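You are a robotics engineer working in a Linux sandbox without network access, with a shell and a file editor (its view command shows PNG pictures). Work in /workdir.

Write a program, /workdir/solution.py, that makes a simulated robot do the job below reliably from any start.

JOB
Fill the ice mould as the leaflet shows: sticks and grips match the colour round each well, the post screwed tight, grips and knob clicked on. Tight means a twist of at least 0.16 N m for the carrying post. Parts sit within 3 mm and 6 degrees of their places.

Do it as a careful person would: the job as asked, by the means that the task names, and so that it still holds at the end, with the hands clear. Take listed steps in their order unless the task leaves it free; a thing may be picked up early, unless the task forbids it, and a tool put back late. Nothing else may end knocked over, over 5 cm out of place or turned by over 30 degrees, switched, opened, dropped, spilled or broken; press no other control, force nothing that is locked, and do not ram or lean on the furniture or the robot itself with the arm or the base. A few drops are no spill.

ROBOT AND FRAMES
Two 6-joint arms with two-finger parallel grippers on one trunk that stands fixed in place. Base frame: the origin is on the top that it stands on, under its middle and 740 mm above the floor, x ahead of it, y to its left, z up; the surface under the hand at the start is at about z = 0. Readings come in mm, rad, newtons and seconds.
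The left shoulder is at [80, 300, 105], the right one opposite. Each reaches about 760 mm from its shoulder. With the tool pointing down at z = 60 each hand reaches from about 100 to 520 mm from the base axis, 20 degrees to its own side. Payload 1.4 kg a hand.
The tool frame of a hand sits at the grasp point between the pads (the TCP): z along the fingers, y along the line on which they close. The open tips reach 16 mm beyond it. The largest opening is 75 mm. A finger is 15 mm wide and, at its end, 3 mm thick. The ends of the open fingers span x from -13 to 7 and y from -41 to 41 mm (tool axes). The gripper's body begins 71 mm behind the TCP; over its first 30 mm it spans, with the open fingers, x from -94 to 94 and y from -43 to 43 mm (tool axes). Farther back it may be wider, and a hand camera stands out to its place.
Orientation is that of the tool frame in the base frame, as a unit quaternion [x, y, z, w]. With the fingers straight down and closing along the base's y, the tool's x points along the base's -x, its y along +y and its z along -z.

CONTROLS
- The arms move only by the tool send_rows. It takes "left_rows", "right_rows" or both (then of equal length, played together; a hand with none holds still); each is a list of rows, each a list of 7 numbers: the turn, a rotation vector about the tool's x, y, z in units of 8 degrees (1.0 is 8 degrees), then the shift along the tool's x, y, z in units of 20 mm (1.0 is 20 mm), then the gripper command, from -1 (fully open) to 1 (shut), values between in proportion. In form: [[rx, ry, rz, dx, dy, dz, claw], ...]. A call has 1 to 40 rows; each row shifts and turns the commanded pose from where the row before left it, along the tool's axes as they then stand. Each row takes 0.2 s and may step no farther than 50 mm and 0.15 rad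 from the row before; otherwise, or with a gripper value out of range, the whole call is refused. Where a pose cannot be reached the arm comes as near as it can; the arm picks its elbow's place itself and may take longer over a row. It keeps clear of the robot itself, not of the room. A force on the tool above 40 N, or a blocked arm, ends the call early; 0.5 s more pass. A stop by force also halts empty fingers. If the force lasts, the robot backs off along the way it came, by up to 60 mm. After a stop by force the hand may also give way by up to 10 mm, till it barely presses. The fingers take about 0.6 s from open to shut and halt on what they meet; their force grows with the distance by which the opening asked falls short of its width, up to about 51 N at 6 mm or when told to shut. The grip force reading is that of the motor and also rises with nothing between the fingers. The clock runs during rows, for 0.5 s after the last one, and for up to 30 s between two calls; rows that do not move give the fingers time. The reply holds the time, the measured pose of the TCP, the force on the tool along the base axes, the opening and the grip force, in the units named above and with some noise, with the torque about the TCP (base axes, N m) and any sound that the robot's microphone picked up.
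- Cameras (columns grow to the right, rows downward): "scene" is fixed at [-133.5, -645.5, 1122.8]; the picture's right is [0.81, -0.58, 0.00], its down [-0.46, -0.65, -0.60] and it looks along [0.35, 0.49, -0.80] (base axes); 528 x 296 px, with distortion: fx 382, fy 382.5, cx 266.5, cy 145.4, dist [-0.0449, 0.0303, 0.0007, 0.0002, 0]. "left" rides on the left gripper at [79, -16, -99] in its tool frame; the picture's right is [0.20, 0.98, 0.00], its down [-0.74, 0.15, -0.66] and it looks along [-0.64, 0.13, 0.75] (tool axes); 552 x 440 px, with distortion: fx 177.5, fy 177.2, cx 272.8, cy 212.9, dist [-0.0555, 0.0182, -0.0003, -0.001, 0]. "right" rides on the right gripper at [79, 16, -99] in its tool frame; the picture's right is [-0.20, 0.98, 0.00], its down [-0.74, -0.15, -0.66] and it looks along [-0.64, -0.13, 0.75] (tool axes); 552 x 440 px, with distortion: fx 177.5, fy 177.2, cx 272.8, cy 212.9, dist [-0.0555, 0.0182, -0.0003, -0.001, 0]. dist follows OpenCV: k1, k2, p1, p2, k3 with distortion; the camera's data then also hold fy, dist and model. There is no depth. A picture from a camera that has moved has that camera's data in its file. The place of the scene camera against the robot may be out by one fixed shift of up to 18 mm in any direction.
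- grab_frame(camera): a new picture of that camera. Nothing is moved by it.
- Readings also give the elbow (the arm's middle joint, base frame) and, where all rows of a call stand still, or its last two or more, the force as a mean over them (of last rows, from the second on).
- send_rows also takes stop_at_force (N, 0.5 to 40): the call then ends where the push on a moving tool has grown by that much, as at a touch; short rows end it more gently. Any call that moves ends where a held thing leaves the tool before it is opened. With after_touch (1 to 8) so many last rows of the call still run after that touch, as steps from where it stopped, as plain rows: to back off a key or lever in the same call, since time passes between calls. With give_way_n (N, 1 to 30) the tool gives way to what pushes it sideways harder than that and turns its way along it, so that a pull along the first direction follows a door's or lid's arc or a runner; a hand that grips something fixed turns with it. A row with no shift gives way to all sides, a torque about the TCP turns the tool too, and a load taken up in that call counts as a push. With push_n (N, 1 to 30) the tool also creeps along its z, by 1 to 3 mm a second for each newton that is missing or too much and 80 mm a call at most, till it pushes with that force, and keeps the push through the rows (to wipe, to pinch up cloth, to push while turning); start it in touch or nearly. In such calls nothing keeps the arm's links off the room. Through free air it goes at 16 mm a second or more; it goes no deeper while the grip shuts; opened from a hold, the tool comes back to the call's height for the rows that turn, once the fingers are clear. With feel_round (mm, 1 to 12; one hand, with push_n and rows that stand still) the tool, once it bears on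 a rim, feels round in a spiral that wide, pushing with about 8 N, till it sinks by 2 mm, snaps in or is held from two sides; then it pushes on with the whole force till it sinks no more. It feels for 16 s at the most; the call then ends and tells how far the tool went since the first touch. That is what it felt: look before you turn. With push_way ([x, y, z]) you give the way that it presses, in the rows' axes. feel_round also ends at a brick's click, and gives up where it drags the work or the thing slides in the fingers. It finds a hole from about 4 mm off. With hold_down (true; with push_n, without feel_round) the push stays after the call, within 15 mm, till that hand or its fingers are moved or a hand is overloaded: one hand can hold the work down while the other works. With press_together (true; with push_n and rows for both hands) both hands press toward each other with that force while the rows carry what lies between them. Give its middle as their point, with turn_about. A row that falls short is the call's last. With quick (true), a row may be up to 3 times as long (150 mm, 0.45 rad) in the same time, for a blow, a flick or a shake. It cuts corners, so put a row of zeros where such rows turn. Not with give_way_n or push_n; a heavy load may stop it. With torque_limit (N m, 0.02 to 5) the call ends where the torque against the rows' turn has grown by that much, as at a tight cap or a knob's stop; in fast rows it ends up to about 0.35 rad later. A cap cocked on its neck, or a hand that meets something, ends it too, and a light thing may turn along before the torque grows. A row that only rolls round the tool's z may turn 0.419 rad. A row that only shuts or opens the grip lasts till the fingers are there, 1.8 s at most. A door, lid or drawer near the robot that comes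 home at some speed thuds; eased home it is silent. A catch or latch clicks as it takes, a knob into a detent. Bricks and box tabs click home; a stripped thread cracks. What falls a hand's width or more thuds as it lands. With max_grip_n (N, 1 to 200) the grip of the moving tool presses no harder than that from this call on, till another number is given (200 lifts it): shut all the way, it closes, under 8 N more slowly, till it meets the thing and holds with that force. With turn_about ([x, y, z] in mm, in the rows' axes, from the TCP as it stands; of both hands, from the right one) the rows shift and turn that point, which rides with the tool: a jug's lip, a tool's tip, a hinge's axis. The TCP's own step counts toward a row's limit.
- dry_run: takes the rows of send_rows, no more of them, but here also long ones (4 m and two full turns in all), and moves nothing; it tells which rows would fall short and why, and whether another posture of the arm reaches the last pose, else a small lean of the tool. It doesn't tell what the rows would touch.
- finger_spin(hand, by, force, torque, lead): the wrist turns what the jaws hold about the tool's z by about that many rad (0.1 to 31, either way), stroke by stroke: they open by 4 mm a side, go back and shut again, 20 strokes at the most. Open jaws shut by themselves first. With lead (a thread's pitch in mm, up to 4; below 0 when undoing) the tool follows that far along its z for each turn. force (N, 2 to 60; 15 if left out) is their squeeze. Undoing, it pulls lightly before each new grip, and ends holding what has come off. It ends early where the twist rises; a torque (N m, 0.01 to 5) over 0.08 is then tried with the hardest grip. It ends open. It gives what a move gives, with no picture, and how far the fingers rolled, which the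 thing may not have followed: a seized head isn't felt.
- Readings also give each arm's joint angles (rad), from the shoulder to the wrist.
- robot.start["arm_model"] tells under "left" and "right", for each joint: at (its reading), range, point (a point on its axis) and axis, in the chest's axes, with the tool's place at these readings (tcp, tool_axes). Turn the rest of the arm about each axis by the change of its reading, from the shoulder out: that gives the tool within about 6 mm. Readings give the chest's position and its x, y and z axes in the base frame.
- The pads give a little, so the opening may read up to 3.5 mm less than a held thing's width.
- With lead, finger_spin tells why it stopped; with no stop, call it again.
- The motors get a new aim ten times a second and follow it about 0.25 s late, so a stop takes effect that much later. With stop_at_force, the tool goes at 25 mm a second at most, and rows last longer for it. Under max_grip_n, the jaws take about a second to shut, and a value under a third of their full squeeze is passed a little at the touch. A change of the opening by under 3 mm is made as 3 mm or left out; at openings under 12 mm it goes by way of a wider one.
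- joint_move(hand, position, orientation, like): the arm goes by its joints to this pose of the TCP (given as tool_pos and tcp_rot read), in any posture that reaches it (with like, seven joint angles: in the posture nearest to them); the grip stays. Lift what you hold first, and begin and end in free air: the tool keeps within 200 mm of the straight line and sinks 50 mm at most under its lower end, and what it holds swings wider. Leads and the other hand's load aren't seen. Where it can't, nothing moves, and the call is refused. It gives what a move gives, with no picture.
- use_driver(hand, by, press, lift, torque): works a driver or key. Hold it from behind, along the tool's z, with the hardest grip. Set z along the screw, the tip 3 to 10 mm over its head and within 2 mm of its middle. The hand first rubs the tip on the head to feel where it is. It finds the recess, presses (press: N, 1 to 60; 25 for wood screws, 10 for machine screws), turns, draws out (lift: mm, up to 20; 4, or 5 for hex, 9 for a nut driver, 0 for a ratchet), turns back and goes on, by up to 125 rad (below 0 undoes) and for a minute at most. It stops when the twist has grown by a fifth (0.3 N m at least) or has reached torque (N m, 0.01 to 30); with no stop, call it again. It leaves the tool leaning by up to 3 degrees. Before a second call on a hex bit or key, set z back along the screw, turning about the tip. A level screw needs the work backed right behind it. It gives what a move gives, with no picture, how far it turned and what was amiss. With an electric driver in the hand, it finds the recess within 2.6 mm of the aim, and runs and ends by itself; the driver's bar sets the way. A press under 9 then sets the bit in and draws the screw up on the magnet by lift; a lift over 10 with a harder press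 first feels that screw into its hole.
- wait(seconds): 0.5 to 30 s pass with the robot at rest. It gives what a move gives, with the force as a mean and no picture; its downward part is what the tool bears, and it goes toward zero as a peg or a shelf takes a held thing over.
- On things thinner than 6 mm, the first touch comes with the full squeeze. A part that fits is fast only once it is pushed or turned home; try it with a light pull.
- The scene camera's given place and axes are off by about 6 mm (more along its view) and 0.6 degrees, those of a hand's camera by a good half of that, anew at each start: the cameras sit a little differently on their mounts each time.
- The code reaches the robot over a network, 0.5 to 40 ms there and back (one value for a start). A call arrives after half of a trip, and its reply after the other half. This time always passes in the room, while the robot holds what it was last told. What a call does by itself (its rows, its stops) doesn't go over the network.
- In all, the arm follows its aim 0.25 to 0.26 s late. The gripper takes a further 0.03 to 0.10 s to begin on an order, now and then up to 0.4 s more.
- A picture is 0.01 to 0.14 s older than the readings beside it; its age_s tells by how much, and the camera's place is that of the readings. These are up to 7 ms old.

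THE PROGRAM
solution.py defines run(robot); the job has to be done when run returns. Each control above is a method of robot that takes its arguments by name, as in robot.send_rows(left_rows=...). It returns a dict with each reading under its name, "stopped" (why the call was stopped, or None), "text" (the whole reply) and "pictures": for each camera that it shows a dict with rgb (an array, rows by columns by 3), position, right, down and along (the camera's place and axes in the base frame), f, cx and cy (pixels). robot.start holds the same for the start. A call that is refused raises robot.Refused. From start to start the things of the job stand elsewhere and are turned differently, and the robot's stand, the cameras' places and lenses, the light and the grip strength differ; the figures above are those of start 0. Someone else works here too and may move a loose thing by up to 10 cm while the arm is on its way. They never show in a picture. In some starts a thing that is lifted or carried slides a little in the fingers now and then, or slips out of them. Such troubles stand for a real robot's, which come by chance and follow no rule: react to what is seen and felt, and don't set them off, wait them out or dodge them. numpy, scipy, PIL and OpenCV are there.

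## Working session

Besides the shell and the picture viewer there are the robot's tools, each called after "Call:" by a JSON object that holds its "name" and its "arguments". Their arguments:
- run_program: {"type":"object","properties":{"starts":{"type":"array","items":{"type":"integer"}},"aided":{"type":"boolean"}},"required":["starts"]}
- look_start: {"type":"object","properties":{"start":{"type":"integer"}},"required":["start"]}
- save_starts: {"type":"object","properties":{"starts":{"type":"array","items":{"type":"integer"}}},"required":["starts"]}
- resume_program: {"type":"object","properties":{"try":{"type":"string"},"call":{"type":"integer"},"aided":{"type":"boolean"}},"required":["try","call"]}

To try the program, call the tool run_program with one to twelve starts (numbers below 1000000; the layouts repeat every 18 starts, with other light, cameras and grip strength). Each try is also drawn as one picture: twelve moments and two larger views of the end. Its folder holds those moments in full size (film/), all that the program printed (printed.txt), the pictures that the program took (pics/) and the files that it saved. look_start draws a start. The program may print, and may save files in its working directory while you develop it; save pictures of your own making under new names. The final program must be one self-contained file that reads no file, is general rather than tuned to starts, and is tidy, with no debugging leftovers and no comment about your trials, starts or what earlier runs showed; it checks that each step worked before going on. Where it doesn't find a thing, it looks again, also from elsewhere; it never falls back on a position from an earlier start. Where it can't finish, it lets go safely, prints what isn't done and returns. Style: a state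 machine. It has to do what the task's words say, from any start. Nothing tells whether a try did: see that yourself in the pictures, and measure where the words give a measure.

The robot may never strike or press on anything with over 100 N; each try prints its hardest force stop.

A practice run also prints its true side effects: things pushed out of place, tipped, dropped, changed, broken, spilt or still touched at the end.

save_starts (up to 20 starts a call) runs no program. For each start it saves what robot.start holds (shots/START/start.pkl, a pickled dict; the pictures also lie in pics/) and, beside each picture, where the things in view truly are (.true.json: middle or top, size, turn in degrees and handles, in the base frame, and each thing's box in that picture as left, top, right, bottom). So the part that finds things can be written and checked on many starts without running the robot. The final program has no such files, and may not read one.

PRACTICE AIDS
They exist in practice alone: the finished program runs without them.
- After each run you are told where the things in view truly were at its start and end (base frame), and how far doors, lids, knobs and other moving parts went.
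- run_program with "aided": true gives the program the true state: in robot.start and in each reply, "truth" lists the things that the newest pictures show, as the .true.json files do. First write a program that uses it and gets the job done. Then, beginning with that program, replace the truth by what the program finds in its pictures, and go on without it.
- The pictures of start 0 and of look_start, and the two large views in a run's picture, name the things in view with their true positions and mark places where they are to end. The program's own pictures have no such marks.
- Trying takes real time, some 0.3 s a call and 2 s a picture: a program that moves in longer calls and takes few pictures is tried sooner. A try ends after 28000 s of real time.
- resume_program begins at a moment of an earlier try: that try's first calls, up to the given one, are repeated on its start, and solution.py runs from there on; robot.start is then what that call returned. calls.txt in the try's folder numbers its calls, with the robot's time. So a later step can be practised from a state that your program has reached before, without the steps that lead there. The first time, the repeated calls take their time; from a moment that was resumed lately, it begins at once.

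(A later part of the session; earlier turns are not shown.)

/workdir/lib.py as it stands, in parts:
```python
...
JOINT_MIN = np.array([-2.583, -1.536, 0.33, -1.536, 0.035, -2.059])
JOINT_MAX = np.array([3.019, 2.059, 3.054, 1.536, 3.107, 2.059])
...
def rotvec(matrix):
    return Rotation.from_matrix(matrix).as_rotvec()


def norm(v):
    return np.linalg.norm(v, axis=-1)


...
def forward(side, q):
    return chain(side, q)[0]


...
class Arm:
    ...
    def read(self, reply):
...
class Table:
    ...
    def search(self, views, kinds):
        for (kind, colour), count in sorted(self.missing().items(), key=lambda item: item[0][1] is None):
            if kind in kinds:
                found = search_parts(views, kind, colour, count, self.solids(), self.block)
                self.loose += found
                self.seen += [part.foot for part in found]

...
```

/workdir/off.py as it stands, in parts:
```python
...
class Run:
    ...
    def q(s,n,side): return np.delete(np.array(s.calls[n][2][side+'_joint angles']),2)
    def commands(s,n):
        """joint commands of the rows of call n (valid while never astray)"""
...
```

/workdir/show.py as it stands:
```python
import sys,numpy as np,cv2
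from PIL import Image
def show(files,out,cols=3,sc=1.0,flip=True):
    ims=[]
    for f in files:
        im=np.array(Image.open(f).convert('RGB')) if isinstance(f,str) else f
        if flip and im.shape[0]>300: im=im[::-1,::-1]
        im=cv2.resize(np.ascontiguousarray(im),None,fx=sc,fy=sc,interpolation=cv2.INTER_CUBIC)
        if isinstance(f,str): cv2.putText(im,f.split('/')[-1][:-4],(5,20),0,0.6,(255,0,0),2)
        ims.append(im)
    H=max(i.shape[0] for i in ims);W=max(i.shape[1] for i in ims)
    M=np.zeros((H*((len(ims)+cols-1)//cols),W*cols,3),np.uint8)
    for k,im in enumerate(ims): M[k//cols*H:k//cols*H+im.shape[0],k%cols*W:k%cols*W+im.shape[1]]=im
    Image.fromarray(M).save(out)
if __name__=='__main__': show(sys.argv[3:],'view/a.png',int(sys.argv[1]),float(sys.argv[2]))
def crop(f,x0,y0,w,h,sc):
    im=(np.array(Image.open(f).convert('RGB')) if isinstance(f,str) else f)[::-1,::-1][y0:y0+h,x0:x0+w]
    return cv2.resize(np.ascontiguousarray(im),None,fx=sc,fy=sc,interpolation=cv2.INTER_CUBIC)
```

```bash
cd /workdir && cat src/f_plan.py src/z_dev.py mk.sh ed.py off.py
```

```text
# ---------------------------------------------------------------- keeping clear

TRANSIT_MARGINS = ((22.0, 60), (17.0, 120), (12.0, 200), (8.0, 300))   # each with the number of waypoints to be tried


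class Obstacles:
    """Upright cylinders (x, y, radius, top) on the table."""

    def __init__(self, cylinders):
        self.cylinders = np.array(cylinders, float)

    def clearance(self, points):
        low, high = points.min(0), points.max(0)
        x, y, radius, top = self.cylinders.T
        reach = radius + 30
        x, y, radius, top = self.cylinders[(x > low[0] - reach) & (x < high[0] + reach) & (y > low[1] - reach)
                                           & (y < high[1] + reach) & (top > low[2] - 30)].T
        aside, above = np.sqrt((points[:, :1] - x) ** 2 + (points[:, 1:2] - y) ** 2) - radius, points[:, 2:] - top
        apart = np.where((aside > 0) & (above > 0), np.sqrt(aside ** 2 + above ** 2), np.maximum(aside, above))
        return min(apart.min(initial=30.0), low[2] - TRAY_TOP)


def wall(point, heading, top):
    """A cylinder so wide that it fills all that lies beyond a point."""
    return [*(point[:2] + 1e5 * level(heading)[:2]), 1e5, top]


def route(arm, goal, obstacles, random):
    """Corners of a short joint path to the goal along which the hand and its load keep clear."""
    shape, ends = arm.shape(), np.array([arm.at(), goal])
    end_poses = [arm.pose(q) for q in ends]
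    end_room = [obstacles.clearance(pose(shape)) for pose in end_poses]
    scale = np.array([400.0, 400, 350, 220, 200, 130])
    raised = [arm.joints(pose.shifted(lift * UP)) for pose in end_poses for lift in (20, 45, 75, 110)]
    raised += [arm.joints(end_poses[0].toward(end_poses[1], share).shifted(lift * UP))
               for share in (0.25, 0.5, 0.75) for lift in (0, 45, 100)]

    def free(q):
        pose = arm.pose(q)
        near_ends = [room - 1.5 + margin / 160 * max(norm(pose.p - end.p) - 25, 0) for room, end in zip(end_room, end_poses)]
        return obstacles.clearance(pose(shape)) >= min(margin, *near_ends)

    def open_between(a, b):
        count = int(norm((b - a) * scale) / 9) + 1
        return all(free(a + (b - a) * ((k * 0.618 + 0.5) % 1)) for k in range(count + count // 2))

    for margin, count in TRANSIT_MARGINS:
        if open_between(*ends):
            return [goal]
        nodes = [*ends, *(q for q in raised if joint_room(q) > 0.05 and free(q))]
        for _ in range(30 * count):
            if len(nodes) == count:
                break
            q = ends[0] + np.clip(random.uniform(-0.3, 1.3), 0, 1) * (ends[1] - ends[0])
            q = nodes[random.integers(len(nodes))] if random.random() < 0.3 else q
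            q = q + random.normal(size=6) * random.uniform(10, 50 + count / 5) / scale
            if joint_room(q) > 0.07 and free(q):
                nodes.append(q)
        nodes, checked = np.array(nodes), set()
        cost = norm((nodes[:, None] - nodes) * scale) ** (1.0 + count / 600) + 40   # in a maze, short hops do better
        for _ in range(3 * count):
            length, before = dijkstra(cost, indices=0, return_predecessors=True)
            if length[1] >= 1e9:
                break
            path = [1]
            while path[-1]:
                path.append(before[path[-1]])
            for a, b in zip(path, path[1:]):
                if (a, b) not in checked and not open_between(nodes[a], nodes[b]):
                    cost[a, b] = cost[b, a] = 1e9
                    break
                checked.add((a, b))
            else:
                return list(nodes[path[-2::-1]])
    raise Trouble("no clear way for the %s arm" % arm.side)


# ---------------------------------------------------------------- choosing poses

BEST_STANCE = 19.0


def upright(load, foot, heading):
    """The tool pose that stands its load upright on a point."""
    across = unit(np.array([0.0, 1.0, 0.0]) - load.axis[1] * load.axis)
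    R = rot_z(heading) @ np.array([np.cross(across, load.axis), across, load.axis])
    return Pose(foot - R @ load.foot, R)


def held(part, lean):
    """The part in the frame of a tool that has taken it with this lean."""
    axis = attitude(0.0, lean).T @ UP
    return Part(part.kind, part.colour, PAD - HANDLING[part.kind].grasp * axis, axis)


def best_stance(arm, load, foot, rise, obstacles, pressing=False):
    """The merit of the best heading at which the hand can stand a load on a point from above, and that heading."""
    hand, best = hand_points(arm.side, HANDLING[load.kind].opening), (-np.inf, None)
    for turn in sorted(np.arange(-2.3, 2.31, 0.115), key=abs):
        if best[0] >= BEST_STANCE - 1.2 * abs(turn):
            break
        heading = arm.bearing(foot) + turn
        pose = upright(load, foot, heading)
        q = arm.joints(pose)
        if joint_room(q) < 0.035:
            continue
        lead = arm.lead(q, -30.0) if pressing else np.zeros(6)
        room = min(joint_room(q), joint_room(q + lead), joint_room(arm.joints(pose.shifted(rise * UP))))
        merit = 24 * min(room, 0.25) + 150 * min(room - 0.09, 0) - 1.2 * abs(turn) - 10 * norm(lead[3:])
        if room >= 0.035 and merit + 13 > best[0]:
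            clearance = obstacles.clearance(pose(hand))
            merit += min(clearance, 13) + 2 * min(clearance - 6, 0)
            if clearance > 1.5 and merit > best[0] and arm.allows(pose):
                best = (merit, heading)
    return best


def widest_sweep(arm, post, obstacles):
    """How the arm can turn the post farthest in one stroke: the angle, the post in the tool's frame, the headings."""
    hand, best = hand_points(arm.side, HANDLING["post"].opening), (0.0, None, None)
    for lean in np.arange(0.1, 0.9, 0.07):
        load, run = held(post, lean), []
        for heading in arm.bearing(post.foot) + np.arange(2.4, -2.5, -0.1):
            pose = upright(load, post.foot, heading)
            fits = joint_room(arm.joints(pose)) > 0.08 and obstacles.clearance(pose(hand)) > 12
            run = run + [heading] if fits else []
            if len(run) > 5 and run[0] - run[-1] > best[0] + 0.05:
                if joint_room(arm.joints(upright(load, post.foot + (HOVER + 5) * UP, np.mean(run)))) > 0.07:
                    best = (run[0] - run[-1], load, run)
    return best


def viewpoint(arm, foci, spread, earlier, obstacles, random):
    """Joint positions from which the camera shows most of the table round some points, apart from the earlier views."""
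    x, y = np.meshgrid(np.arange(110, 540, 30.0), np.arange(-600, 560, 30.0))
    cells, foci = np.stack([x, y, np.full_like(x, TRAY_TOP)], -1).reshape(-1, 3), np.array(foci)
    wanted = np.exp(-(norm((cells[:, None] - foci)[..., :2]).min(1) / spread) ** 2 / 2)
    for view in earlier:
        wanted *= 1 - 0.8 * shown_well(view, cells, view.pose)
    shape, best = arm.shape(), (0.0, None)
    for _ in range(400):
        place = random.uniform([130, foci[:, 1].min() - 1.5 * spread, 110], [440, foci[:, 1].max() + 1.5 * spread, 250])
        pose = Pose(place, attitude(arm.bearing(place) + random.uniform(-1.0, 1.0), random.uniform(0.0, 0.5)))
        q, camera = arm.joints(pose), pose @ arm.mount
        if joint_room(q) < 0.12:
            continue
        gain = wanted @ shown_well(arm.view, cells, camera) / (1 + 0.08 * norm(q - arm.at()))
        gain *= np.prod([1 - np.exp(-(norm(camera.p - view.pose.p) / 60) ** 2) for view in earlier])
        if gain > best[0] and obstacles.clearance(pose(shape)) > 26:
            best = (gain, q)
    if best[1] is None:
        raise Trouble("the %s arm has no place to look from" % arm.side)
    return best[1]


def shown_well(view, cells, camera):
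    """From 0 to 1, how well a camera at this pose shows things that stand on the cells."""
    toward = camera.p - cells
    aside = 14 * unit(np.cross(UP, toward))
    inside = [view.sees(view.pixels(cells + height * UP + s * aside, camera)) for height in (10, 55, 105) for s in (1, -1)]
    return np.mean(inside, 0) ** 3 * (toward[:, 2] > 0.66 * norm(toward)) * np.minimum(240 / norm(toward), 1)


def calibration_poses(arm, block, done, count, obstacles, random):
    """Joint positions, as unlike each other and the done ones as can be, from which the rings are in view."""
    shape, found = arm.shape(), []
    rings = np.vstack([block.well(np.arange(6)) + aside for aside in 22 * level(np.arange(4) * np.pi / 2)])
    for _ in range(6000):
        pose = Pose(block.centre + random.uniform([-130, -130, 50], [70, 130, 170]),
                    attitude(arm.bearing(block.centre) + random.uniform(-1.1, 1.1), random.uniform(0, 0.65)))
        camera = pose @ arm.mount
        toward = camera.p - block.centre
        if norm(toward) > 260 or toward[2] < 0.6 * norm(toward) or joint_room(arm.joints(pose)) < 0.1:
            continue
        if arm.view.sees(arm.view.pixels(rings, camera)).mean() > 0.9 and obstacles.clearance(pose(shape)) > 26:
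            found.append(arm.joints(pose))
        if len(found) == 200:
            break
    if len(found) < count:
        raise Trouble("the %s arm can't get the block in view" % arm.side)
    found, chosen = np.array(found), [arm.at(), *done]
    for _ in range(count):
        chosen.append(found[norm((found[:, None] - np.array(chosen)) * [1, 2, 2, 1.5, 1.5, 0.7]).min(1).argmax()])
    chosen, tour = chosen[-count:], [arm.at()]
    while chosen:
        tour.append(chosen.pop(int(np.argmin([norm(q - tour[-1]) for q in chosen]))))
    return tour[1:]




# ---- dev only
import pickle as _pickle, time as _time, io as _io, glob as _glob, sys as _sys
np.set_printoptions(precision=2,suppress=True,linewidth=200)
_CFG=dict(stop=None,resume=None,patch=None)
class _P(_pickle.Pickler):
    def persistent_id(s,o):
        if isinstance(o,_Rec): return ('robot',)
        if isinstance(o,type) and globals().get(o.__name__) is o and o.__name__ in('Job','Arm','Table','Pose','Part','Block','Site','Move','View','State','Lying'): return ('cls',o.__name__)
        if isinstance(o,np.ndarray) and o.ndim==3 and o.size>1e5: return ('none',)
        if isinstance(o,np.ndarray) and o.ndim==2 and o.size>1e5: return ('mask',np.packbits(o>.5).tobytes(),o.shape)
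class _U(_pickle.Unpickler):
    robot=None
    def persistent_load(s,i):
        if i[0]=='mask': return np.unpackbits(np.frombuffer(i[1],np.uint8))[:i[2][0]*i[2][1]].reshape(i[2]).astype(np.float32)
        return s.robot if i[0]=='robot' else None if i[0]=='none' else globals()[i[1]]
def _dumps(o): b=_io.BytesIO();_P(b).dump(o);return b.getvalue()
def _loads(b,robot=None): u=_U(_io.BytesIO(b));u.robot=robot;return u.load()
class _Rec:
    def __init__(s,robot):
        s._r=robot;s.start=robot.start;s.Refused=robot.Refused;s.f=open('rec.pkl','wb');s.n=0;s.dt=[];_pickle.dump(('start',{},robot.start),s.f);s.truth=robot.start.get('truth');s.t=0;s.last=None
    def note(s,tag,**kw): _pickle.dump(('note',tag,dict(kw,n=s.n)),s.f);s.f.flush()
    def __getattr__(s,name):
        fn=getattr(s._r,name)
        def call(**kw):
            t=_time.time();r=fn(**kw);s.dt.append((name,_time.time()-t,r.get('time')));s.n+=1;_pickle.dump((name,kw,r),s.f);s.f.flush();s.t=r.get('time') or s.t
            if r.get('truth'): s.truth=r['truth']
            ex=[l for l in r.get('text','').split('\n') if l and not l.startswith(('left_','right_','chest','time','taken')) and 'joints allow' not in l]
            if name!='dry_run' and (ex or r.get('stopped')): print('   #%d %s:'%(s.n,name),r.get('stopped'),ex)
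            return r
        return call
def _true(job,kind,near):
    """things of a kind near a point, in my block frame (z from the table)"""
    T=job.robot.truth or [];b=[t for t in T if 'block' in t['name']]
    if b: job.robot.tb=b[0]
    b=job.robot.__dict__.get('tb')
    if not b or job.table.block is None: return None
    B=job.table.block;tb=Block(*b['centre'][:2],B.turn+wrap(np.radians(b['yaw']+120)-B.turn,np.pi/3));G=B.frame()@tb.frame().inverse()
    L=[(G(np.array([*t['centre'][:2],t['foot_top_z'][0]],float)),t['tilt'],t['name']) for t in T if kind in t['name']]
    return min(L,key=lambda l:norm(l[0]-near)) if L else None
def _instrument():
    if 'Job' not in globals(): return
    look=Arm.look
    def _look(s):
        v=look(s);s.robot.note('look',data=_dumps(dict(side=s.side,pose=v.pose,tool=s.pose(),mount=s.mount,load=s.load,q=s.q,play=s.play,gap=s.gap)));return v
    Arm.look=_look
    follow=Arm.follow
    def _follow(s,path,free=True):
        follow(s,path,free);g=s.pose(path[-1]);p=s.pose()
        if not free or norm(p.p-g.p)>4: print('      #%d follow%s err'%(s.robot.n,'' if free else '*'),p.p-g.p,'rot %.0f'%(1000*norm(rotvec(p.R@g.R.T))),'F',s.force,'T',s.torque,'gap',s.gap)
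    Arm.follow=_follow
    rock=Arm.rock
    def _rock(s,*a): print('      ROCK',s.load.kind);rock(s,*a)
    Arm.rock=_rock
    press=Arm.press
    def _press(s,q,f): press(s,q,f);print('      #%d press'%s.robot.n,f[-1],s.pose().p-s.pose(q).p,'F',s.force,'T',s.torque,s.sounds)
    Arm.press=_press
    jaws=Arm.jaws
    def _jaws(s,*a): p=s.pose().p;jaws(s,*a);print('      #%d jaws'%s.robot.n,a,'gap',s.gap,'moved',s.pose().p-p,'F',s.force,'T',s.torque)
    Arm.jaws=_jaws
    cal=Arm.calibrate
    def _cal(s,si,f):
        r=cal(s,si,f);print('      cal',len(si),'misfit %.2f'%r[1],r[0].centre,'%.1f'%np.degrees(r[0].turn),s.offsets*1000,s.base(s.foot)[2].round(1));return r
    Arm.calibrate=_cal
    init=Fit.__init__
    def _init(s,view,part,*a,**k):
        init(s,view,part,*a,**k);fr=_sys._getframe(1);who=fr.f_code.co_name
        while who in('refit','seek'): fr=fr.f_back;who=fr.f_code.co_name
        if who in('pick','check') or who=='review' and s.agreed<.5 and s.shown>.5: print('      fit[%s] %s shown %.2f agreed %.2f moved'%(who,part,s.shown,s.agreed),s.part.foot-part.foot)
    Fit.__init__=_init
    global fit_load
    fl=fit_load
    def fit_load(v,tool,load,so,settle):
        r=fl(v,tool,load,so,settle);d=r.foot-load.foot
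        if norm(d)>0: print('      load moved along %.1f across %.1f y %.1f pivot %.1f'%(d@load.axis,d@np.cross([0,1,0],load.axis),d[1],np.degrees(np.cross(load.axis,r.axis)[1])))
        return r
    sight=Job.sight
    def _sight(s,**k):
        b=s.table.block;v=sight(s,**k);t=''
        if s.arm.load and s.move.site:
            f=s.arm.pose()(s.arm.load.foot);tr=_true(s,s.arm.load.kind,f);t='offset %s'%s.load_offset()+(' true-seen %s tilt %s'%(tr[0]-f,tr[1]) if tr else '')
        print('      #%d sight dblock'%s.robot.n,s.frame.p-b.centre,'tilt',(1000*s.frame.R[:2,2]).round(),t);return v
    Job.sight=_sight
    def wrapstate(st):
        fn=getattr(Job,st.name.lower())
        def f(s,*a):
            r=s.robot
            if _sys._getframe(1).f_code.co_name=='run':
                r.note('state',state=st.name,job=_dumps(s));m=s.move;x=''
                if st is State.PICK: x='%s %s at %s -> %s merit %.0f lean %.0f'%(m.side,m.part,m.part.foot,m.site or m.spot,m.merit,np.degrees(np.arccos(-m.grasp.R[2,2])))
                if st is not State.CHOOSE: print('#%d t=%.0f %s'%(r.n,r.t,st.name),x)
                if _CFG['stop'] and _CFG['stop'](s,st): return None
            o=fn(s,*a)
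            if st is State.SURVEY:
                for p in s.table.loose: print('     ',p,p.foot)
            if st is State.PICK: print('      load',s.arm.load.foot,s.arm.load.axis)
            if st is State.CHECK:
                p=s.table.seated(s.move.site).moved(s.frame);tr=_true(s,p.kind,p.foot)
                if tr: print('      TRUE',tr[2],tr[0]-p.foot,'z',tr[0][2],'tilt',tr[1])
            return o
        setattr(Job,st.name.lower(),f)
    for st in State: wrapstate(st)
def _resumed(rec):
    name,n=_CFG['resume'];f=open(sorted(_glob.glob('/workdir/runs/%s*/rec.pkl'%name))[0],'rb');got=None
    while True:
        try: x=_pickle.load(f)
        except Exception: break
        if x[:2]==('note','state') and x[2]['n']==n and got is None: got=x[2]
    job=_loads(got['job'],rec);rec.n=n;st=State[got['state']]
    if _CFG['patch']: st=_CFG['patch'](job) or st
    job.run(st)
_run=globals().get('run')
def run(robot):
    import traceback
    t=_time.time();rec=_Rec(robot);out=_sys.stdout;_sys.stdout=open('log.txt','w',buffering=1);_instrument()
    try: _resumed(rec) if _CFG['resume'] else _run(rec)
    except Exception: traceback.print_exc(file=_sys.stdout)
    finally:
        _sys.stdout=out;L=open('log.txt').read().split('\n');print('\n'.join([l[:150] for l in L if re.match(r'[A-Z_]+: |Not done|The mould|\w*Error',l)][-12:]))
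        print('real %.0f s, cpu %.0f s, %d calls, sim %.0f s'%(_time.time()-t,_time.process_time(),rec.n,rec.t))
#!/bin/bash
# mk.sh final | dev ['python appended, e.g. _CFG["stop"]=...']
cd /workdir
cat src/[a-s]_*.py > lib.py
case "$1" in
 final) cat lib.py src/t_task.py > solution.py;;
 dev) cat lib.py src/t_task.py src/z_dev.py > solution.py; echo "$2" >> solution.py;;
 *) cat lib.py "$@" src/z_dev.py > solution.py;;
esac
cat lib.py src/t_task.py src/z_dev.py > whole.py
python3 -m py_compile solution.py
def sub(f,a,b,n=1):
    import glob
    f=glob.glob('/workdir/src/%s_*.py'%f)[0]
    s=open(f).read();assert s.count(a)>=1,(f,a);open(f,'w').write(s.replace(a,b,n))
def between(f,a,b,new):
    import glob
    f=glob.glob('/workdir/src/%s_*.py'%f)[0]
    s=open(f).read();i=s.index(a);j=s.index(b,i+1) if b else len(s);open(f,'w').write(s[:i]+new+s[j:])
from whole import *
import whole
import pickle,glob,sys,time
from show import show
np.set_printoptions(precision=2,suppress=True,linewidth=200)
class Run:
    def __init__(s,name):
        s.dir=sorted(glob.glob('/workdir/runs/%s/'%name))[0];f=open(s.dir+'rec.pkl','rb');s.calls={};s.looks={};s.states=[];n=None;pend=[]
        while True:
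            try: x=pickle.load(f)
            except Exception: break
            if x[0]=='start': s.start=x[2]
            elif x[0]=='note':
                if n is None: n=x[2]['n']
                if x[1]=='look': s.looks[x[2]['n']]=x[2]['data']
                if x[1]=='state': s.states.append(x[2])
            else: n=(n or 0)+1;s.calls[n]=x
    def job(s,n):
        st=[x for x in s.states if x['n']<=n][-1];j=whole._loads(st['job']);j.state=st['state'];return j
    def view(s,n):
        d=whole._loads(s.looks[n]);r=s.calls[n][2];v=View(r['pictures'][d['side']]);v.__dict__.update(d);v.free*=hand_mask(v,v.mount);v.truth=r.get('truth');v.n=n;return v
    def q(s,n,side): return np.delete(np.array(s.calls[n][2][side+'_joint angles']),2)
    def commands(s,n):
        """joint commands of the rows of call n (valid while never astray)"""
        out=None;cmd={h:forward(h,np.delete(np.array(s.start[h+'_joint angles']),2)) for h in SIDE}
        st=[x for x in s.states if x['n']<n][-1];j=whole._loads(st['job']);cmd={h:a.command for h,a in j.arms.items()}
        for k in range(st['n']+1,n+1):
            name,kw,r=s.calls[k]
            if name=="joint_move": cmd[kw["hand"]]=Pose(kw["position"],Rotation.from_quat(kw["orientation"]).as_matrix())
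            if name=='send_rows':
                h='left' if 'left_rows' in kw else 'right';out=[]
                for row in kw[h+'_rows']:
                    cmd[h]=cmd[h]@Pose(np.array(row[3:6])*20,rot(np.radians(8)*np.array(row[:3])));out.append(inverse(h,cmd[h]))
        return h,np.array(out)
def draw(v,curves,sc=2,pose=None,box=None,col=(255,0,0)):
    im=cv2.resize(np.clip(v.rgb,0,255).astype(np.uint8),None,fx=sc,fy=sc,interpolation=cv2.INTER_CUBIC)
    for k,X in enumerate(curves):
        if len(X)==0: continue
        uv=v.pixels(X,pose) if X.shape[-1]==3 else X
        for u in uv:
            if abs(u).max()<2000: cv2.circle(im,tuple(np.round(((u+.5)*sc-.5)*8).astype(int)),7,[(255,0,0),(0,255,255),(255,255,0),(0,0,255)][k%4] if col is None else col,-1,cv2.LINE_AA,3)
    if box is not None:
        x,y,w,h=[int(b*sc) for b in box];im=np.pad(im,((h,h),(w,w),(0,0)))[y+h-h//2:y+2*h-h//2,x+w-w//2:x+2*w-w//2]
    return im[::-1,::-1].copy()
def rings(b): return np.repeat(b.well(np.arange(6)),40,0)+RING_RADIUS*np.tile(level(np.arange(40)*np.pi/20),(6,1))
def out(ims,cols=3): show(ims,'/workdir/view/a.png',cols,flip=False)
class Done(BaseException): pass
class Replay:
    class Refused(Exception): pass
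    def __init__(s,R,n=0,stop=10**9): s.R,s.start,s.n,s.stop=R,R.start,n,stop
    def __getattr__(s,name):
        def call(**kw):
            s.n+=1
            if s.n>s.stop or s.n not in s.R.calls: raise Done
            c=s.R.calls[s.n];assert c[0]==name,(s.n,c[0],name);return c[2]
        return call
def replay(R,n0=0,stop=10**9):
    rb=Replay(R,n0,stop)
    if n0: st=[x for x in R.states if x['n']==n0][0];j=whole._loads(st['job'],rb);s=State[st['state']]
    else: j=Job(rb);s=State.START
    try: j.run(s)
    except Done: pass
    return j
```

```bash
cd /workdir && sed -n '/PICK/,$p' runs/022_start44*/log.txt | cut -c1-190 | head -60; echo ======; sed -n '/PICK/,$p' runs/022_start45*/log.txt | cut -c1-190 | sed -n '14,50p'
```

```text
#64 t=97 PICK right post at [ 443.64 -363.4     4.55] -> Site(kind='post', well=None) merit 19 lean 22
      fit[pick] post shown 1.00 agreed 0.86 moved [-1.12 -0.15  1.  ]
      fit[pick] post shown 1.00 agreed 0.75 moved [0.15 0.2  1.24]
      #70 jaws (0,) gap 26.9 moved [ 0.27  0.12 -0.08] F [1.  0.1 5. ] T [-0.08  0.19 -0.11]
   #71 send_rows: stopped in row 5 (right hand): the held thing left the tool; the commanded pose is now the measured one ['stopped in row 5 (right hand): the held thing left the tool; the c
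PICK: the right arm was held up: stopped in row 5 (right hand): the held thing left the tool; the commanded pose is now the measured one
#71 t=107 RECOVER 
      #72 follow* err [0.38 0.22 1.58] rot 8 F [-8.5  1.5 -6.9] T [-0.02 -0.15  0.  ] gap 9.9
      load moved along -17.5 across -0.2 y -2.1 pivot 0.0
#73 t=109 CARRY 
#75 t=112 ALIGN 
      load moved along -16.4 across -0.9 y 0.2 pivot 0.0
      #76 sight dblock [0.17 0.1  0.59] tilt [ 0. -2.] offset [-3.23 -0.28 18.13] true-seen [-2.04 -1.28  3.28] tilt 6
#76 t=112 CARRY 
#78 t=115 ALIGN 
      load moved along -1.4 across 9.5 y -1.0 pivot -4.7
      #79 sight dblock [ 0.91 -0.66  0.55] tilt [0. 1.] offset [ 6.14  8.87 34.48] true-seen [-10.68  -3.8    3.97] tilt 6
#79 t=115 CARRY 
#81 t=118 ALIGN 
      load moved along 0.5 across -1.0 y 0.1 pivot 0.0
      #82 sight dblock [-0.42  0.36  0.5 ] tilt [ 0. -1.] offset [ 0.63 -1.03 36.42] true-seen [-6.06 -1.75  5.08] tilt 2
      load moved along 0.8 across -0.7 y 0.1 pivot -0.0
      #84 sight dblock [-0.16 -0.23  0.47] tilt [-2. -2.] offset [-0.78 -2.06 20.4 ] true-seen [-4.28 -0.53  5.14] tilt 1
      #86 sight dblock [ 0.12 -0.    0.53] tilt [-2. -1.] offset [-0.39  0.14 18.68] true-seen [-4.68 -1.29  4.79] tilt 1
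#86 t=121 LOWER 
      #88 follow* err [-0.16  0.39  1.72] rot 4 F [9.1 4.1 3.7] T [-0.05  0.15  0.09] gap 9.9
      #89 sight dblock [-0.09  0.29  0.49] tilt [-2. -2.] offset [1.62 0.07 8.26] true-seen [-4.44 -1.25  5.25] tilt 1
      #90 follow* err [1.29 0.55 1.9 ] rot 6 F [7.9 5.  3.3] T [-0.04  0.08 -0.1 ] gap 9.9
TRIAL post attempt 0 off 1.5 o 1.6 RELEASE
      #91 follow* err [-0.62  0.04 -0.1 ] rot 4 F [-9.3 -4.4 -6.8] T [ 0.06 -0.13 -0.01] gap 9.9
#91 t=126 ALIGN 
      load moved along -0.5 across 1.4 y 0.4 pivot -0.7
      #92 sight dblock [0.18 0.16 0.5 ] tilt [1. 0.] offset [ 3.08  2.8  27.47] true-seen [-6.07 -1.95  5.03] tilt 2
      #94 sight dblock [ 0.22 -0.28  0.63] tilt [-2. -1.] offset [-0.39  0.73 20.5 ] true-seen [-3.97 -0.82  5.87] tilt 1
#94 t=128 LOWER 
      #96 follow* err [-0.77 -0.12  1.17] rot 4 F [8.8 4.7 3.6] T [-0.07  0.13 -0.02] gap 9.9
      #97 sight dblock [-0.49  0.12  0.47] tilt [-2. -3.] offset [ 1.08 -4.13  7.84] true-seen [-3.93 -0.83  5.7 ] tilt 1
      #98 follow* err [-0.63 -0.41  6.73] rot 12 F [9.  4.  5.6] T [-0.05  0.14 -0.03] gap 9.9
TRIAL post attempt 1 off 3.9 o 3.9 RELEASE
      #99 follow* err [0.74 0.61 0.09] rot 5 F [-8.6 -2.9 -8. ] T [ 0.04 -0.09 -0.01] gap 9.9
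#99 t=134 ALIGN 
      #100 sight dblock [0.22 0.33 0.66] tilt [-0. -2.] offset [ 2.78 -1.68 27.9 ] true-seen [-5.61 -1.13  5.44] tilt 2
      #102 sight dblock [-0.1  -0.38  0.53] tilt [-2. -3.] offset [-0.02 -0.42 18.35] true-seen [-4.74 -0.59  5.12] tilt 1
      load moved along 0.2 across 2.4 y -0.2 pivot -1.2
      #104 sight dblock [ 0.45 -0.15  0.73] tilt [-3. -0.] offset [ 3.49  1.12 21.78] true-seen [-6.52 -2.27  5.48] tilt 1
      load moved along -0.0 across -2.3 y 0.2 pivot 1.0
      #106 sight dblock [-0.36  0.14  0.46] tilt [-3. -2.] offset [ 0.03 -1.56 22.2 ] true-seen [-3.22 -0.58  5.34] tilt 1
      #108 sight dblock [ 0.17 -0.15  0.6 ] tilt [-2. -3.] offset [ 2.12 -0.47 16.82] true-seen [-4.6  -0.5   5.58] tilt 1
#108 t=140 LOWER 
      #110 follow* err [-0.65 -0.74  1.3 ] rot 3 F [8.7 4.2 4.2] T [-0.16  0.09 -0.08] gap 9.9
      #111 sight dblock [-0.35  0.16  0.47] tilt [-1. -4.] offset [-0.83  1.1   7.92] true-seen [-4.8  -1.32  5.61] tilt 1
      #112 follow* err [1.31 0.88 6.87] rot 23 F [7.8 1.9 4.7] T [-0.1   0.12  0.04] gap 0.0
TRIAL post attempt 2 off 3.3 o 1.4 RELEASE
#112 t=145 RELEASE 
      #113 jaws (44,) gap 43.9 moved [ 0.49 -0.18 -0.16] F [ 0.   0.9 -0.3] T [-0.01 -0.01  0.02]
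      #114 follow* err [-1.04  0.02 -0.8 ] rot 2 F [-8.4 -4.7 -7.2] T [ 0.   -0.11 -0.02] gap 43.9
#114 t=148 CHECK 
      #115 sight dblock [ 0.53 -0.48  0.51] tilt [-0.  1.] 
      fit[check] post shown 1.00 agreed 0.27 moved [-0.97 -0.24 -0.04]
      TRUE carrying post [-59.07 -31.87 -11.51] z 19.0 tilt 87
======
#83 t=121 LOWER 
      #85 follow* err [-1.76 -1.52  8.49] rot 6 F [3.4 3.4 6.6] T [-0.26  0.03  0.05] gap 27.0
      #86 sight dblock [-0.28  0.1  -0.36] tilt [ 3. -2.] offset [-1.23 -1.89 15.07] true-seen [-0.92  0.28 -0.7 ] tilt 1
      ROCK post
      #87 follow* err [-0.89  0.39 -1.84] rot 8 F [-6.7 -5.5 -7.3] T [ 0.33 -0.15 -0.04] gap 26.8
      #88 sight dblock [ 0.93 -0.61  0.37] tilt [ 0. -2.] offset [-0.39 -0.22  3.97] true-seen [ 0.23  0.39 -1.34] tilt 0
      #89 follow* err [-1.69  1.07  2.55] rot 6 F [0.  2.8 8.1] T [-0.18 -0.44  0.1 ] gap 26.8
TRIAL post attempt 0 off 1.5 o 1.2 RELEASE
      #90 follow* err [ -0.15  -0.25 -23.46] rot 47 F [ -7.1  -6.6 -17.5] T [ 0.09 -0.13 -0.01] gap 26.8
#90 t=130 ALIGN 
      #91 sight dblock [-0.41  0.12  0.61] tilt [-0. -4.] offset [-4.94 -1.29  4.19] true-seen [ 3.65  3.59 -1.79] tilt 0
      #92 follow err [ -2.17  -1.8  -16.3 ] rot 56 F [ 8.1  6.1 -2.5] T [-0.1   0.43 -0.1 ] gap 27.0
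      #93 sight dblock [-1.97 -1.2  -0.11] tilt [ 2. -8.] offset [-5.87 -1.03  4.32] true-seen [ 4.47  3.97 -1.19] tilt 0
      #94 follow err [ -0.12  -0.71 -15.77] rot 41 F [ 9.1  6.3 -2.5] T [-0.18  0.48 -0.03] gap 27.0
      #95 sight dblock [ 0.14 -0.2  -0.13] tilt [ 2. -7.] offset [-4.43 -0.88  4.15] true-seen [ 3.32  3.08 -1.  ] tilt 0
      #96 follow err [ -1.69  -1.94 -15.43] rot 48 F [ 9.2  6.7 -5.2] T [ 0.04  0.31 -0.11] gap 27.0
      #97 sight dblock [-1.46 -1.4   0.14] tilt [ 2. -9.] offset [-5.09 -0.62  4.19] true-seen [ 3.94  3.31 -1.31] tilt 0
      #98 follow err [ -0.58  -0.87 -15.87] rot 45 F [10.7  6.7 -5.1] T [-0.1   0.61 -0.04] gap 27.0
      #99 sight dblock [-0.21 -0.31 -0.04] tilt [ 2. -9.] offset [-5.05 -0.58  4.21] true-seen [ 3.91  3.28 -1.14] tilt 0
      #100 follow err [ -0.35  -0.74 -15.54] rot 45 F [ 9.2  6.7 -4.2] T [-0.08  0.65 -0.01] gap 27.0
      #101 sight dblock [ 0.08 -0.27  0.11] tilt [ 1. -8.] offset [-4.98 -0.6   4.21] true-seen [ 3.84  3.25 -1.29] tilt 0
      #102 follow err [ -1.15  -1.19 -15.36] rot 46 F [ 9.9  6.3 -5.4] T [ 0.13  0.61 -0.07] gap 27.0
      #103 sight dblock [-0.66 -0.73  0.42] tilt [ 0. -8.] offset [-5.19 -0.51  4.22] true-seen [ 4.03  4.35 -1.61] tilt 0
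      #104 follow err [ -1.33  -0.52 -15.59] rot 43 F [10.6  6.5 -4.9] T [ 0.01  0.61 -0.11] gap 26.8
ALIGN: the post can't be brought over its place
#104 t=142 RECOVER 
      #105 follow* err [-10.67  -9.56 -36.79] rot 128 F [ -8.2  -7.5 -23.7] T [-0.08  0.14 -0.05] gap 26.8
#106 t=143 CARRY 
      #108 follow err [-17.96 -16.6  -28.37] rot 165 F [ 5.7  7.  -8.3] T [-0.57  0.37 -0.04] gap 26.8
#108 t=146 ALIGN 
      load moved along 0.7 across 11.0 y 0.5 pivot -7.1
ALIGN: the block isn't where it was
#109 t=146 RECOVER 
      #110 follow* err [ -1.42  -2.54 -30.47] rot 80 F [-10.1  -7.7 -25. ] T [-0.13  0.08  0.04] gap 26.8
      load moved along 0.3 across 8.7 y -0.4 pivot -5.7
#111 t=148 LOCATE 
      #113 follow err [-12.88   7.15 -26.63] rot 116 F [  3.1   5.1 -15.6] T [-0.02  0.65  0.1 ] gap 26.8
```

```bash
cd /workdir && grep -h -B7 -A3 "^RELEASE:" runs/022_start{37,50,53}*/log.txt | cut -c1-230
```

```text
#738 t=556 LOWER 
      #740 follow* err [-0.23  0.45 -0.47] rot 1 F [  8.  -10.4   3.9] T [ 0.13  0.09 -0.04] gap 19.9
      #741 sight dblock [ 0.22 -1.05  0.8 ] tilt [ 5. -3.] offset [-1.24  1.55 20.31] true-seen [0.11 1.59 0.24] tilt 0
      #742 follow* err [0.35 0.07 1.97] rot 2 F [ 8.1 -8.1  3.4] T [ 0.07  0.14 -0.08] gap 19.9
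TRIAL stick attempt 0 off 1.4 o 1.8 RELEASE
#742 t=561 RELEASE 
   #743 send_rows: None ["left hand out of reach, approached as far as the arm can: row 1 (row 1: the arm can't take that pose from this posture; short by 0.0 mm and 0.052 rad)"]
RELEASE: the left arm was held up: out of reach
#743 t=563 RECOVER 
      #744 follow* err [ 3.75 -7.21 17.59] rot 27 F [-5.2  5.8 -1.9] T [-0.11 -0.1  -0.06] gap 36.0
      #745 jaws (40,) gap 39.8 moved [-0.46  0.79 -0.45] F [-0.1  2.   0.3] T [-0.09 -0.04 -0.07]
--
#760 t=583 LOWER 
      #762 follow* err [ 0.37 -0.08  0.59] rot 1 F [  5.3 -10.4   2.9] T [ 0.12  0.05 -0.01] gap 19.9
      #763 sight dblock [0.33 0.66 0.33] tilt [ 3. -1.] offset [ 3.32 -2.27 22.95] true-seen [-0.37  0.1  -0.21] tilt 0
      #764 follow* err [ 0.25 -0.23 -0.46] rot 3 F [  3.5 -10.7   2.4] T [0.08 0.08 0.02] gap 19.9
TRIAL stick attempt 0 off 3.9 o 3.8 RELEASE
#764 t=588 RELEASE 
   #765 send_rows: None ["left hand out of reach, approached as far as the arm can: row 1 (row 1: the arm can't take that pose from this posture; short by 0.0 mm and 0.052 rad)"]
RELEASE: the left arm was held up: out of reach
#765 t=590 RECOVER 
      #766 follow* err [ 1.11 -3.61 14.51] rot 6 F [-4.5 12.  -5.4] T [-0.12 -0.07  0.  ] gap 36.0
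      #767 jaws (40,) gap 39.8 moved [0.18 0.45 0.09] F [-2.6  7.4 -3.8] T [-0.07 -0.05  0.02]
--
#438 t=599 LOWER 
      #440 follow* err [ 0.61  0.39 -0.08] rot 3 F [ 8.6 -9.9  4.2] T [0.02 0.18 0.03] gap 20.1
      #441 sight dblock [ 0.76  0.14 -0.03] tilt [6. 0.] offset [-1.72  0.8  22.51] true-seen [-1.35  0.44  0.55] tilt 0
      #442 follow* err [ 0.64 -0.82  1.55] rot 5 F [ 8.4 -8.6  2.9] T [ 0.1   0.08 -0.11] gap 20.1
TRIAL stick attempt 0 off 1.9 o 3.4 RELEASE
#442 t=605 RELEASE 
   #443 send_rows: None ["left hand out of reach, approached as far as the arm can: row 1 (row 1: the arm can't take that pose from this posture; short by 0.0 mm and 0.052 rad)"]
RELEASE: the left arm was held up: out of reach
#443 t=606 RECOVER 
      #444 follow* err [ 1.22 -3.23 14.65] rot 8 F [-9.7  9.6 -6.7] T [-0.16 -0.07  0.09] gap 36.0
      #445 jaws (40,) gap 40.1 moved [-0.09  0.09  0.78] F [-9.6 10.2 -6.8] T [-0.12 -0.07  0.1 ]
--
#102 t=128 LOWER 
      #104 follow* err [-0.39  0.07 -1.64] rot 6 F [8.1 7.9 4.2] T [-0.37  0.23 -0.08] gap 27.0
      #105 sight dblock [ 0.31 -0.65 -0.03] tilt [ 0. -1.] offset [-0.41 -1.08  5.19] true-seen [ 0.79  0.85 -2.16] tilt 0
      #106 follow* err [-0.51  0.89  4.14] rot 2 F [5.1 8.9 5.2] T [-0.36  0.23 -0.04] gap 27.0
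TRIAL post attempt 2 off 1.3 o 1.8 RELEASE
#106 t=132 RELEASE 
   #107 send_rows: None ["right hand out of reach, approached as far as the arm can: row 1 (row 1: the arm can't take that pose from this posture; short by 0.0 mm and 0.052 rad)"]
RELEASE: the right arm was held up: out of reach
#107 t=134 RECOVER 
      #108 follow* err [7.04 0.09 7.63] rot 8 F [-9.  -6.2 -7.7] T [ 0.06 -0.12 -0.11] gap 43.9
      #109 jaws (44,) gap 43.9 moved [-0.43 -0.43 -0.04] F [-8.8 -6.2 -6.3] T [ 0.1  -0.11 -0.07]
```

```bash
cd /workdir && ./mk.sh dev '' && cat > r1.py <<'E'
from off import *
np.set_printoptions(precision=3,suppress=True,linewidth=200)
for name,n in (('022_start37',742),('022_start37',764),('022_start50',442),('022_start53',106)):
    R=Run(name+'*')
    try:
        h,C=R.commands(n);print(name,h,'cmd',C[-1],'q',R.q(n,h),'after',R.q(n+1,h),R.calls[n+1][2][h+'_joint angles'][2], R.calls[n+1][1])
        print('   tool',R.calls[n][2][h+'_tool_pos'],R.calls[n+1][2][h+'_tool_pos'], forward(h,C[-1]).p, np.degrees(rotvec(forward(h,R.q(n+1,h)).R@forward(h,R.q(n,h)).R.T)))
    except Exception as e: print(name,e)
print(JOINT_MIN,JOINT_MAX)
E
OMP_NUM_THREADS=1 python3 r1.py
```

```text
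022_start37 left cmd [0.921 0.664 1.063 1.072 1.578 0.02 ] q [0.913 0.698 1.044 1.103 1.562 0.002] after [0.911 0.703 1.038 1.108 1.562 0.   ] 0.0 {'left_rows': [[0.0, 0.0, 0.0, 0.0, 0.0, 0.0, 0.040000000000000036]], 'max_grip_n': 200}
   tool [346.0, -72.0, 81.9] [346.6, -71.8, 81.6] [346.46  -76.63   92.954] [0.201 0.113 0.005]
022_start37 left cmd [1.097 0.542 1.276 0.959 1.896 0.69 ] q [1.096 0.579 1.262 0.986 1.895 0.689] after [1.098 0.581 1.26  0.988 1.899 0.689] 0.0 {'left_rows': [[0.0, 0.0, 0.0, 0.0, 0.0, 0.0, 0.040000000000000036]], 'max_grip_n': 200}
   tool [293.1, -96.2, 79.2] [292.9, -96.2, 78.8] [294.63  -99.409  92.243] [ 0.201 -0.142 -0.044]
022_start50 left cmd [ 0.871  0.632  1.116  0.954  1.556 -0.043] q [ 0.871  0.672  1.098  0.981  1.553 -0.059] after [ 0.869  0.674  1.093  0.984  1.555 -0.061] 0.0 {'left_rows': [[0.0, 0.0, 0.0, 0.0, 0.0, 0.0, 0.040000000000000036]], 'max_grip_n': 200}
   tool [373.9, -72.8, 83.7] [374.9, -72.5, 83.2] [375.177 -75.317  97.451] [ 0.095 -0.116  0.052]
022_start53 right cmd [ 0.77   0.38   1.335  1.082  1.532 -0.016] q [ 0.78   0.415  1.307  1.126  1.534 -0.016] after [ 0.782  0.415  1.306  1.127  1.536 -0.016] 0.0 {'right_rows': [[0.0, 0.0, 0.0, 0.0, 0.0, 0.0, -0.17333333333333334]], 'max_grip_n': 200}
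   tool [344.3, -11.1, 126.7] [343.8, -10.7, 126.3] [349.466 -11.47  133.175] [-0.078 -0.077  0.081]
[-2.583 -1.536  0.33  -1.536  0.035 -2.059] [3.019 2.059 3.054 1.536 3.107 2.059]
```

```bash
cd /workdir && grep -l "held thing left" runs/*/log.txt; cat > r1.py <<'E'
from off import *
for d in sorted(glob.glob('runs/0[12]*/log.txt')):
    if 'held thing left' not in open(d).read(): continue
    R=Run(d.split('/')[1])
    for n,c in R.calls.items():
        if c[2].get('stopped') and 'held thing' in c[2]['stopped']:
            h='left' if 'left_rows' in c[1] else 'right'
            b=R.calls[n-1][2];a=c[2]
            print(d,n,len(c[1][h+'_rows']),np.round(np.cumsum([norm(np.array(r[3:6]))*20 for r in c[1][h+'_rows']])),a['stopped'][:30],'t',b.get('time'),a['time'],b.get(h+'_tool_pos'),a[h+'_tool_pos'],a[h+'_finger_gap'],a.get('heard'))
            for k in (n-1,n,n+1,n+2):
                for t in R.calls.get(k,[0,0,{}])[2].get('truth') or []:
                    if 'post' in t['name']: print('     ',k,t['centre'],t['foot_top_z'],t['tilt'])
E
OMP_NUM_THREADS=1 python3 r1.py 2>&1 | cut -c1-250
```

```text
runs/019_start1/log.txt
runs/019_start4/log.txt
runs/022_start44/log.txt
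runs/019_start1/log.txt 66 5 [26. 37. 43. 51. 51.] stopped in row 5 (right hand): t 122.1 124.2 [347.4, -286.8, 97.7] [351.0, -286.9, 138.0] 10.9 None
      65 [351.0, -287.0, 61.0] [4.0, 118.0] 0
      66 [354.0, -287.0, 75.0] [18.0, 132.0] 1
      67 [301.0, -273.0, 34.0] [8.0, 59.0] 82
      68 [301.0, -273.0, 34.0] [8.0, 59.0] 82
runs/019_start4/log.txt 53 5 [36. 47. 49. 57. 57.] stopped in row 5 (right hand): t 89.7 92.0 [435.8, -337.3, 98.2] [439.3, -337.3, 141.9] 0.0 None
      52 [439.0, -337.0, 61.0] [4.0, 118.0] 0
      53 [438.0, -337.0, 61.0] [4.0, 118.0] 0
      54 [439.0, -337.0, 61.0] [4.0, 118.0] 0
      55 [439.0, -337.0, 61.0] [4.0, 118.0] 0
runs/022_start44/log.txt 71 5 [36. 47. 49. 58. 58.] stopped in row 5 (right hand): t 104.9 107.0 [439.1, -358.4, 93.2] [444.1, -358.2, 135.5] 9.9 None
      70 [442.0, -359.0, 61.0] [4.0, 118.0] 1
      71 [444.0, -361.0, 75.0] [17.0, 134.0] 6
      72 [445.0, -361.0, 122.0] [63.0, 180.0] 7
      73 [445.0, -361.0, 122.0] [63.0, 180.0] 7
```

```bash
cd /workdir && cat > r1.py <<'E'
import glob,re,numpy as np,collections
D=collections.defaultdict(list)
for d in sorted(glob.glob('runs/02[12]*/log.txt')):
    for l in open(d):
        m=re.search(r'fit\[check\] (?:\w+ )?(\w+) shown (\S+) agreed (\S+) moved \[(.*)\]',l)
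        if m: D[m[1]].append((float(m[2]),float(m[3]),*map(float,m[4].split())))
np.set_printoptions(precision=2,suppress=True,linewidth=200)
for k,v in D.items():
    v=np.array(v);print(k,len(v),'shown',np.percentile(v[:,0],[0,5,50]),'agreed lowest',np.sort(v[v[:,0]>.3,1])[:10],'med',np.median(v[:,1]),'dz',np.percentile(v[:,4],[0,5,50,95,100]))
E
python3 r1.py
```

```text
tube 96 shown [0. 0. 1.] agreed lowest [0.34 0.45 0.48 0.5  0.5  0.54 0.59 0.65 0.65 0.68] med 0.83 dz [-1.17 -0.7   0.17  0.91  1.2 ]
stick 92 shown [0.   0.25 1.  ] agreed lowest [0.31 0.43 0.6  0.62 0.62 0.65 0.66 0.66 0.67 0.67] med 0.77 dz [-5.24 -2.18 -0.33  1.62  1.89]
grip 82 shown [0.24 0.58 1.  ] agreed lowest [0.72 0.79 0.79 0.79 0.81 0.82 0.83 0.84 0.84 0.85] med 0.9 dz [0.38 0.93 1.65 2.69 3.04]
post 10 shown [1. 1. 1.] agreed lowest [0.27 0.7  0.7  0.76 0.77 0.81 0.82 0.83 0.86 0.88] med 0.79 dz [-0.04  1.15  3.03  4.38  4.52]
knob 10 shown [1. 1. 1.] agreed lowest [0.79 0.8  0.81 0.82 0.87 0.88 0.88 0.92 0.93 0.98] med 0.875 dz [-0.76 -0.68 -0.3   0.02  0.03]
```

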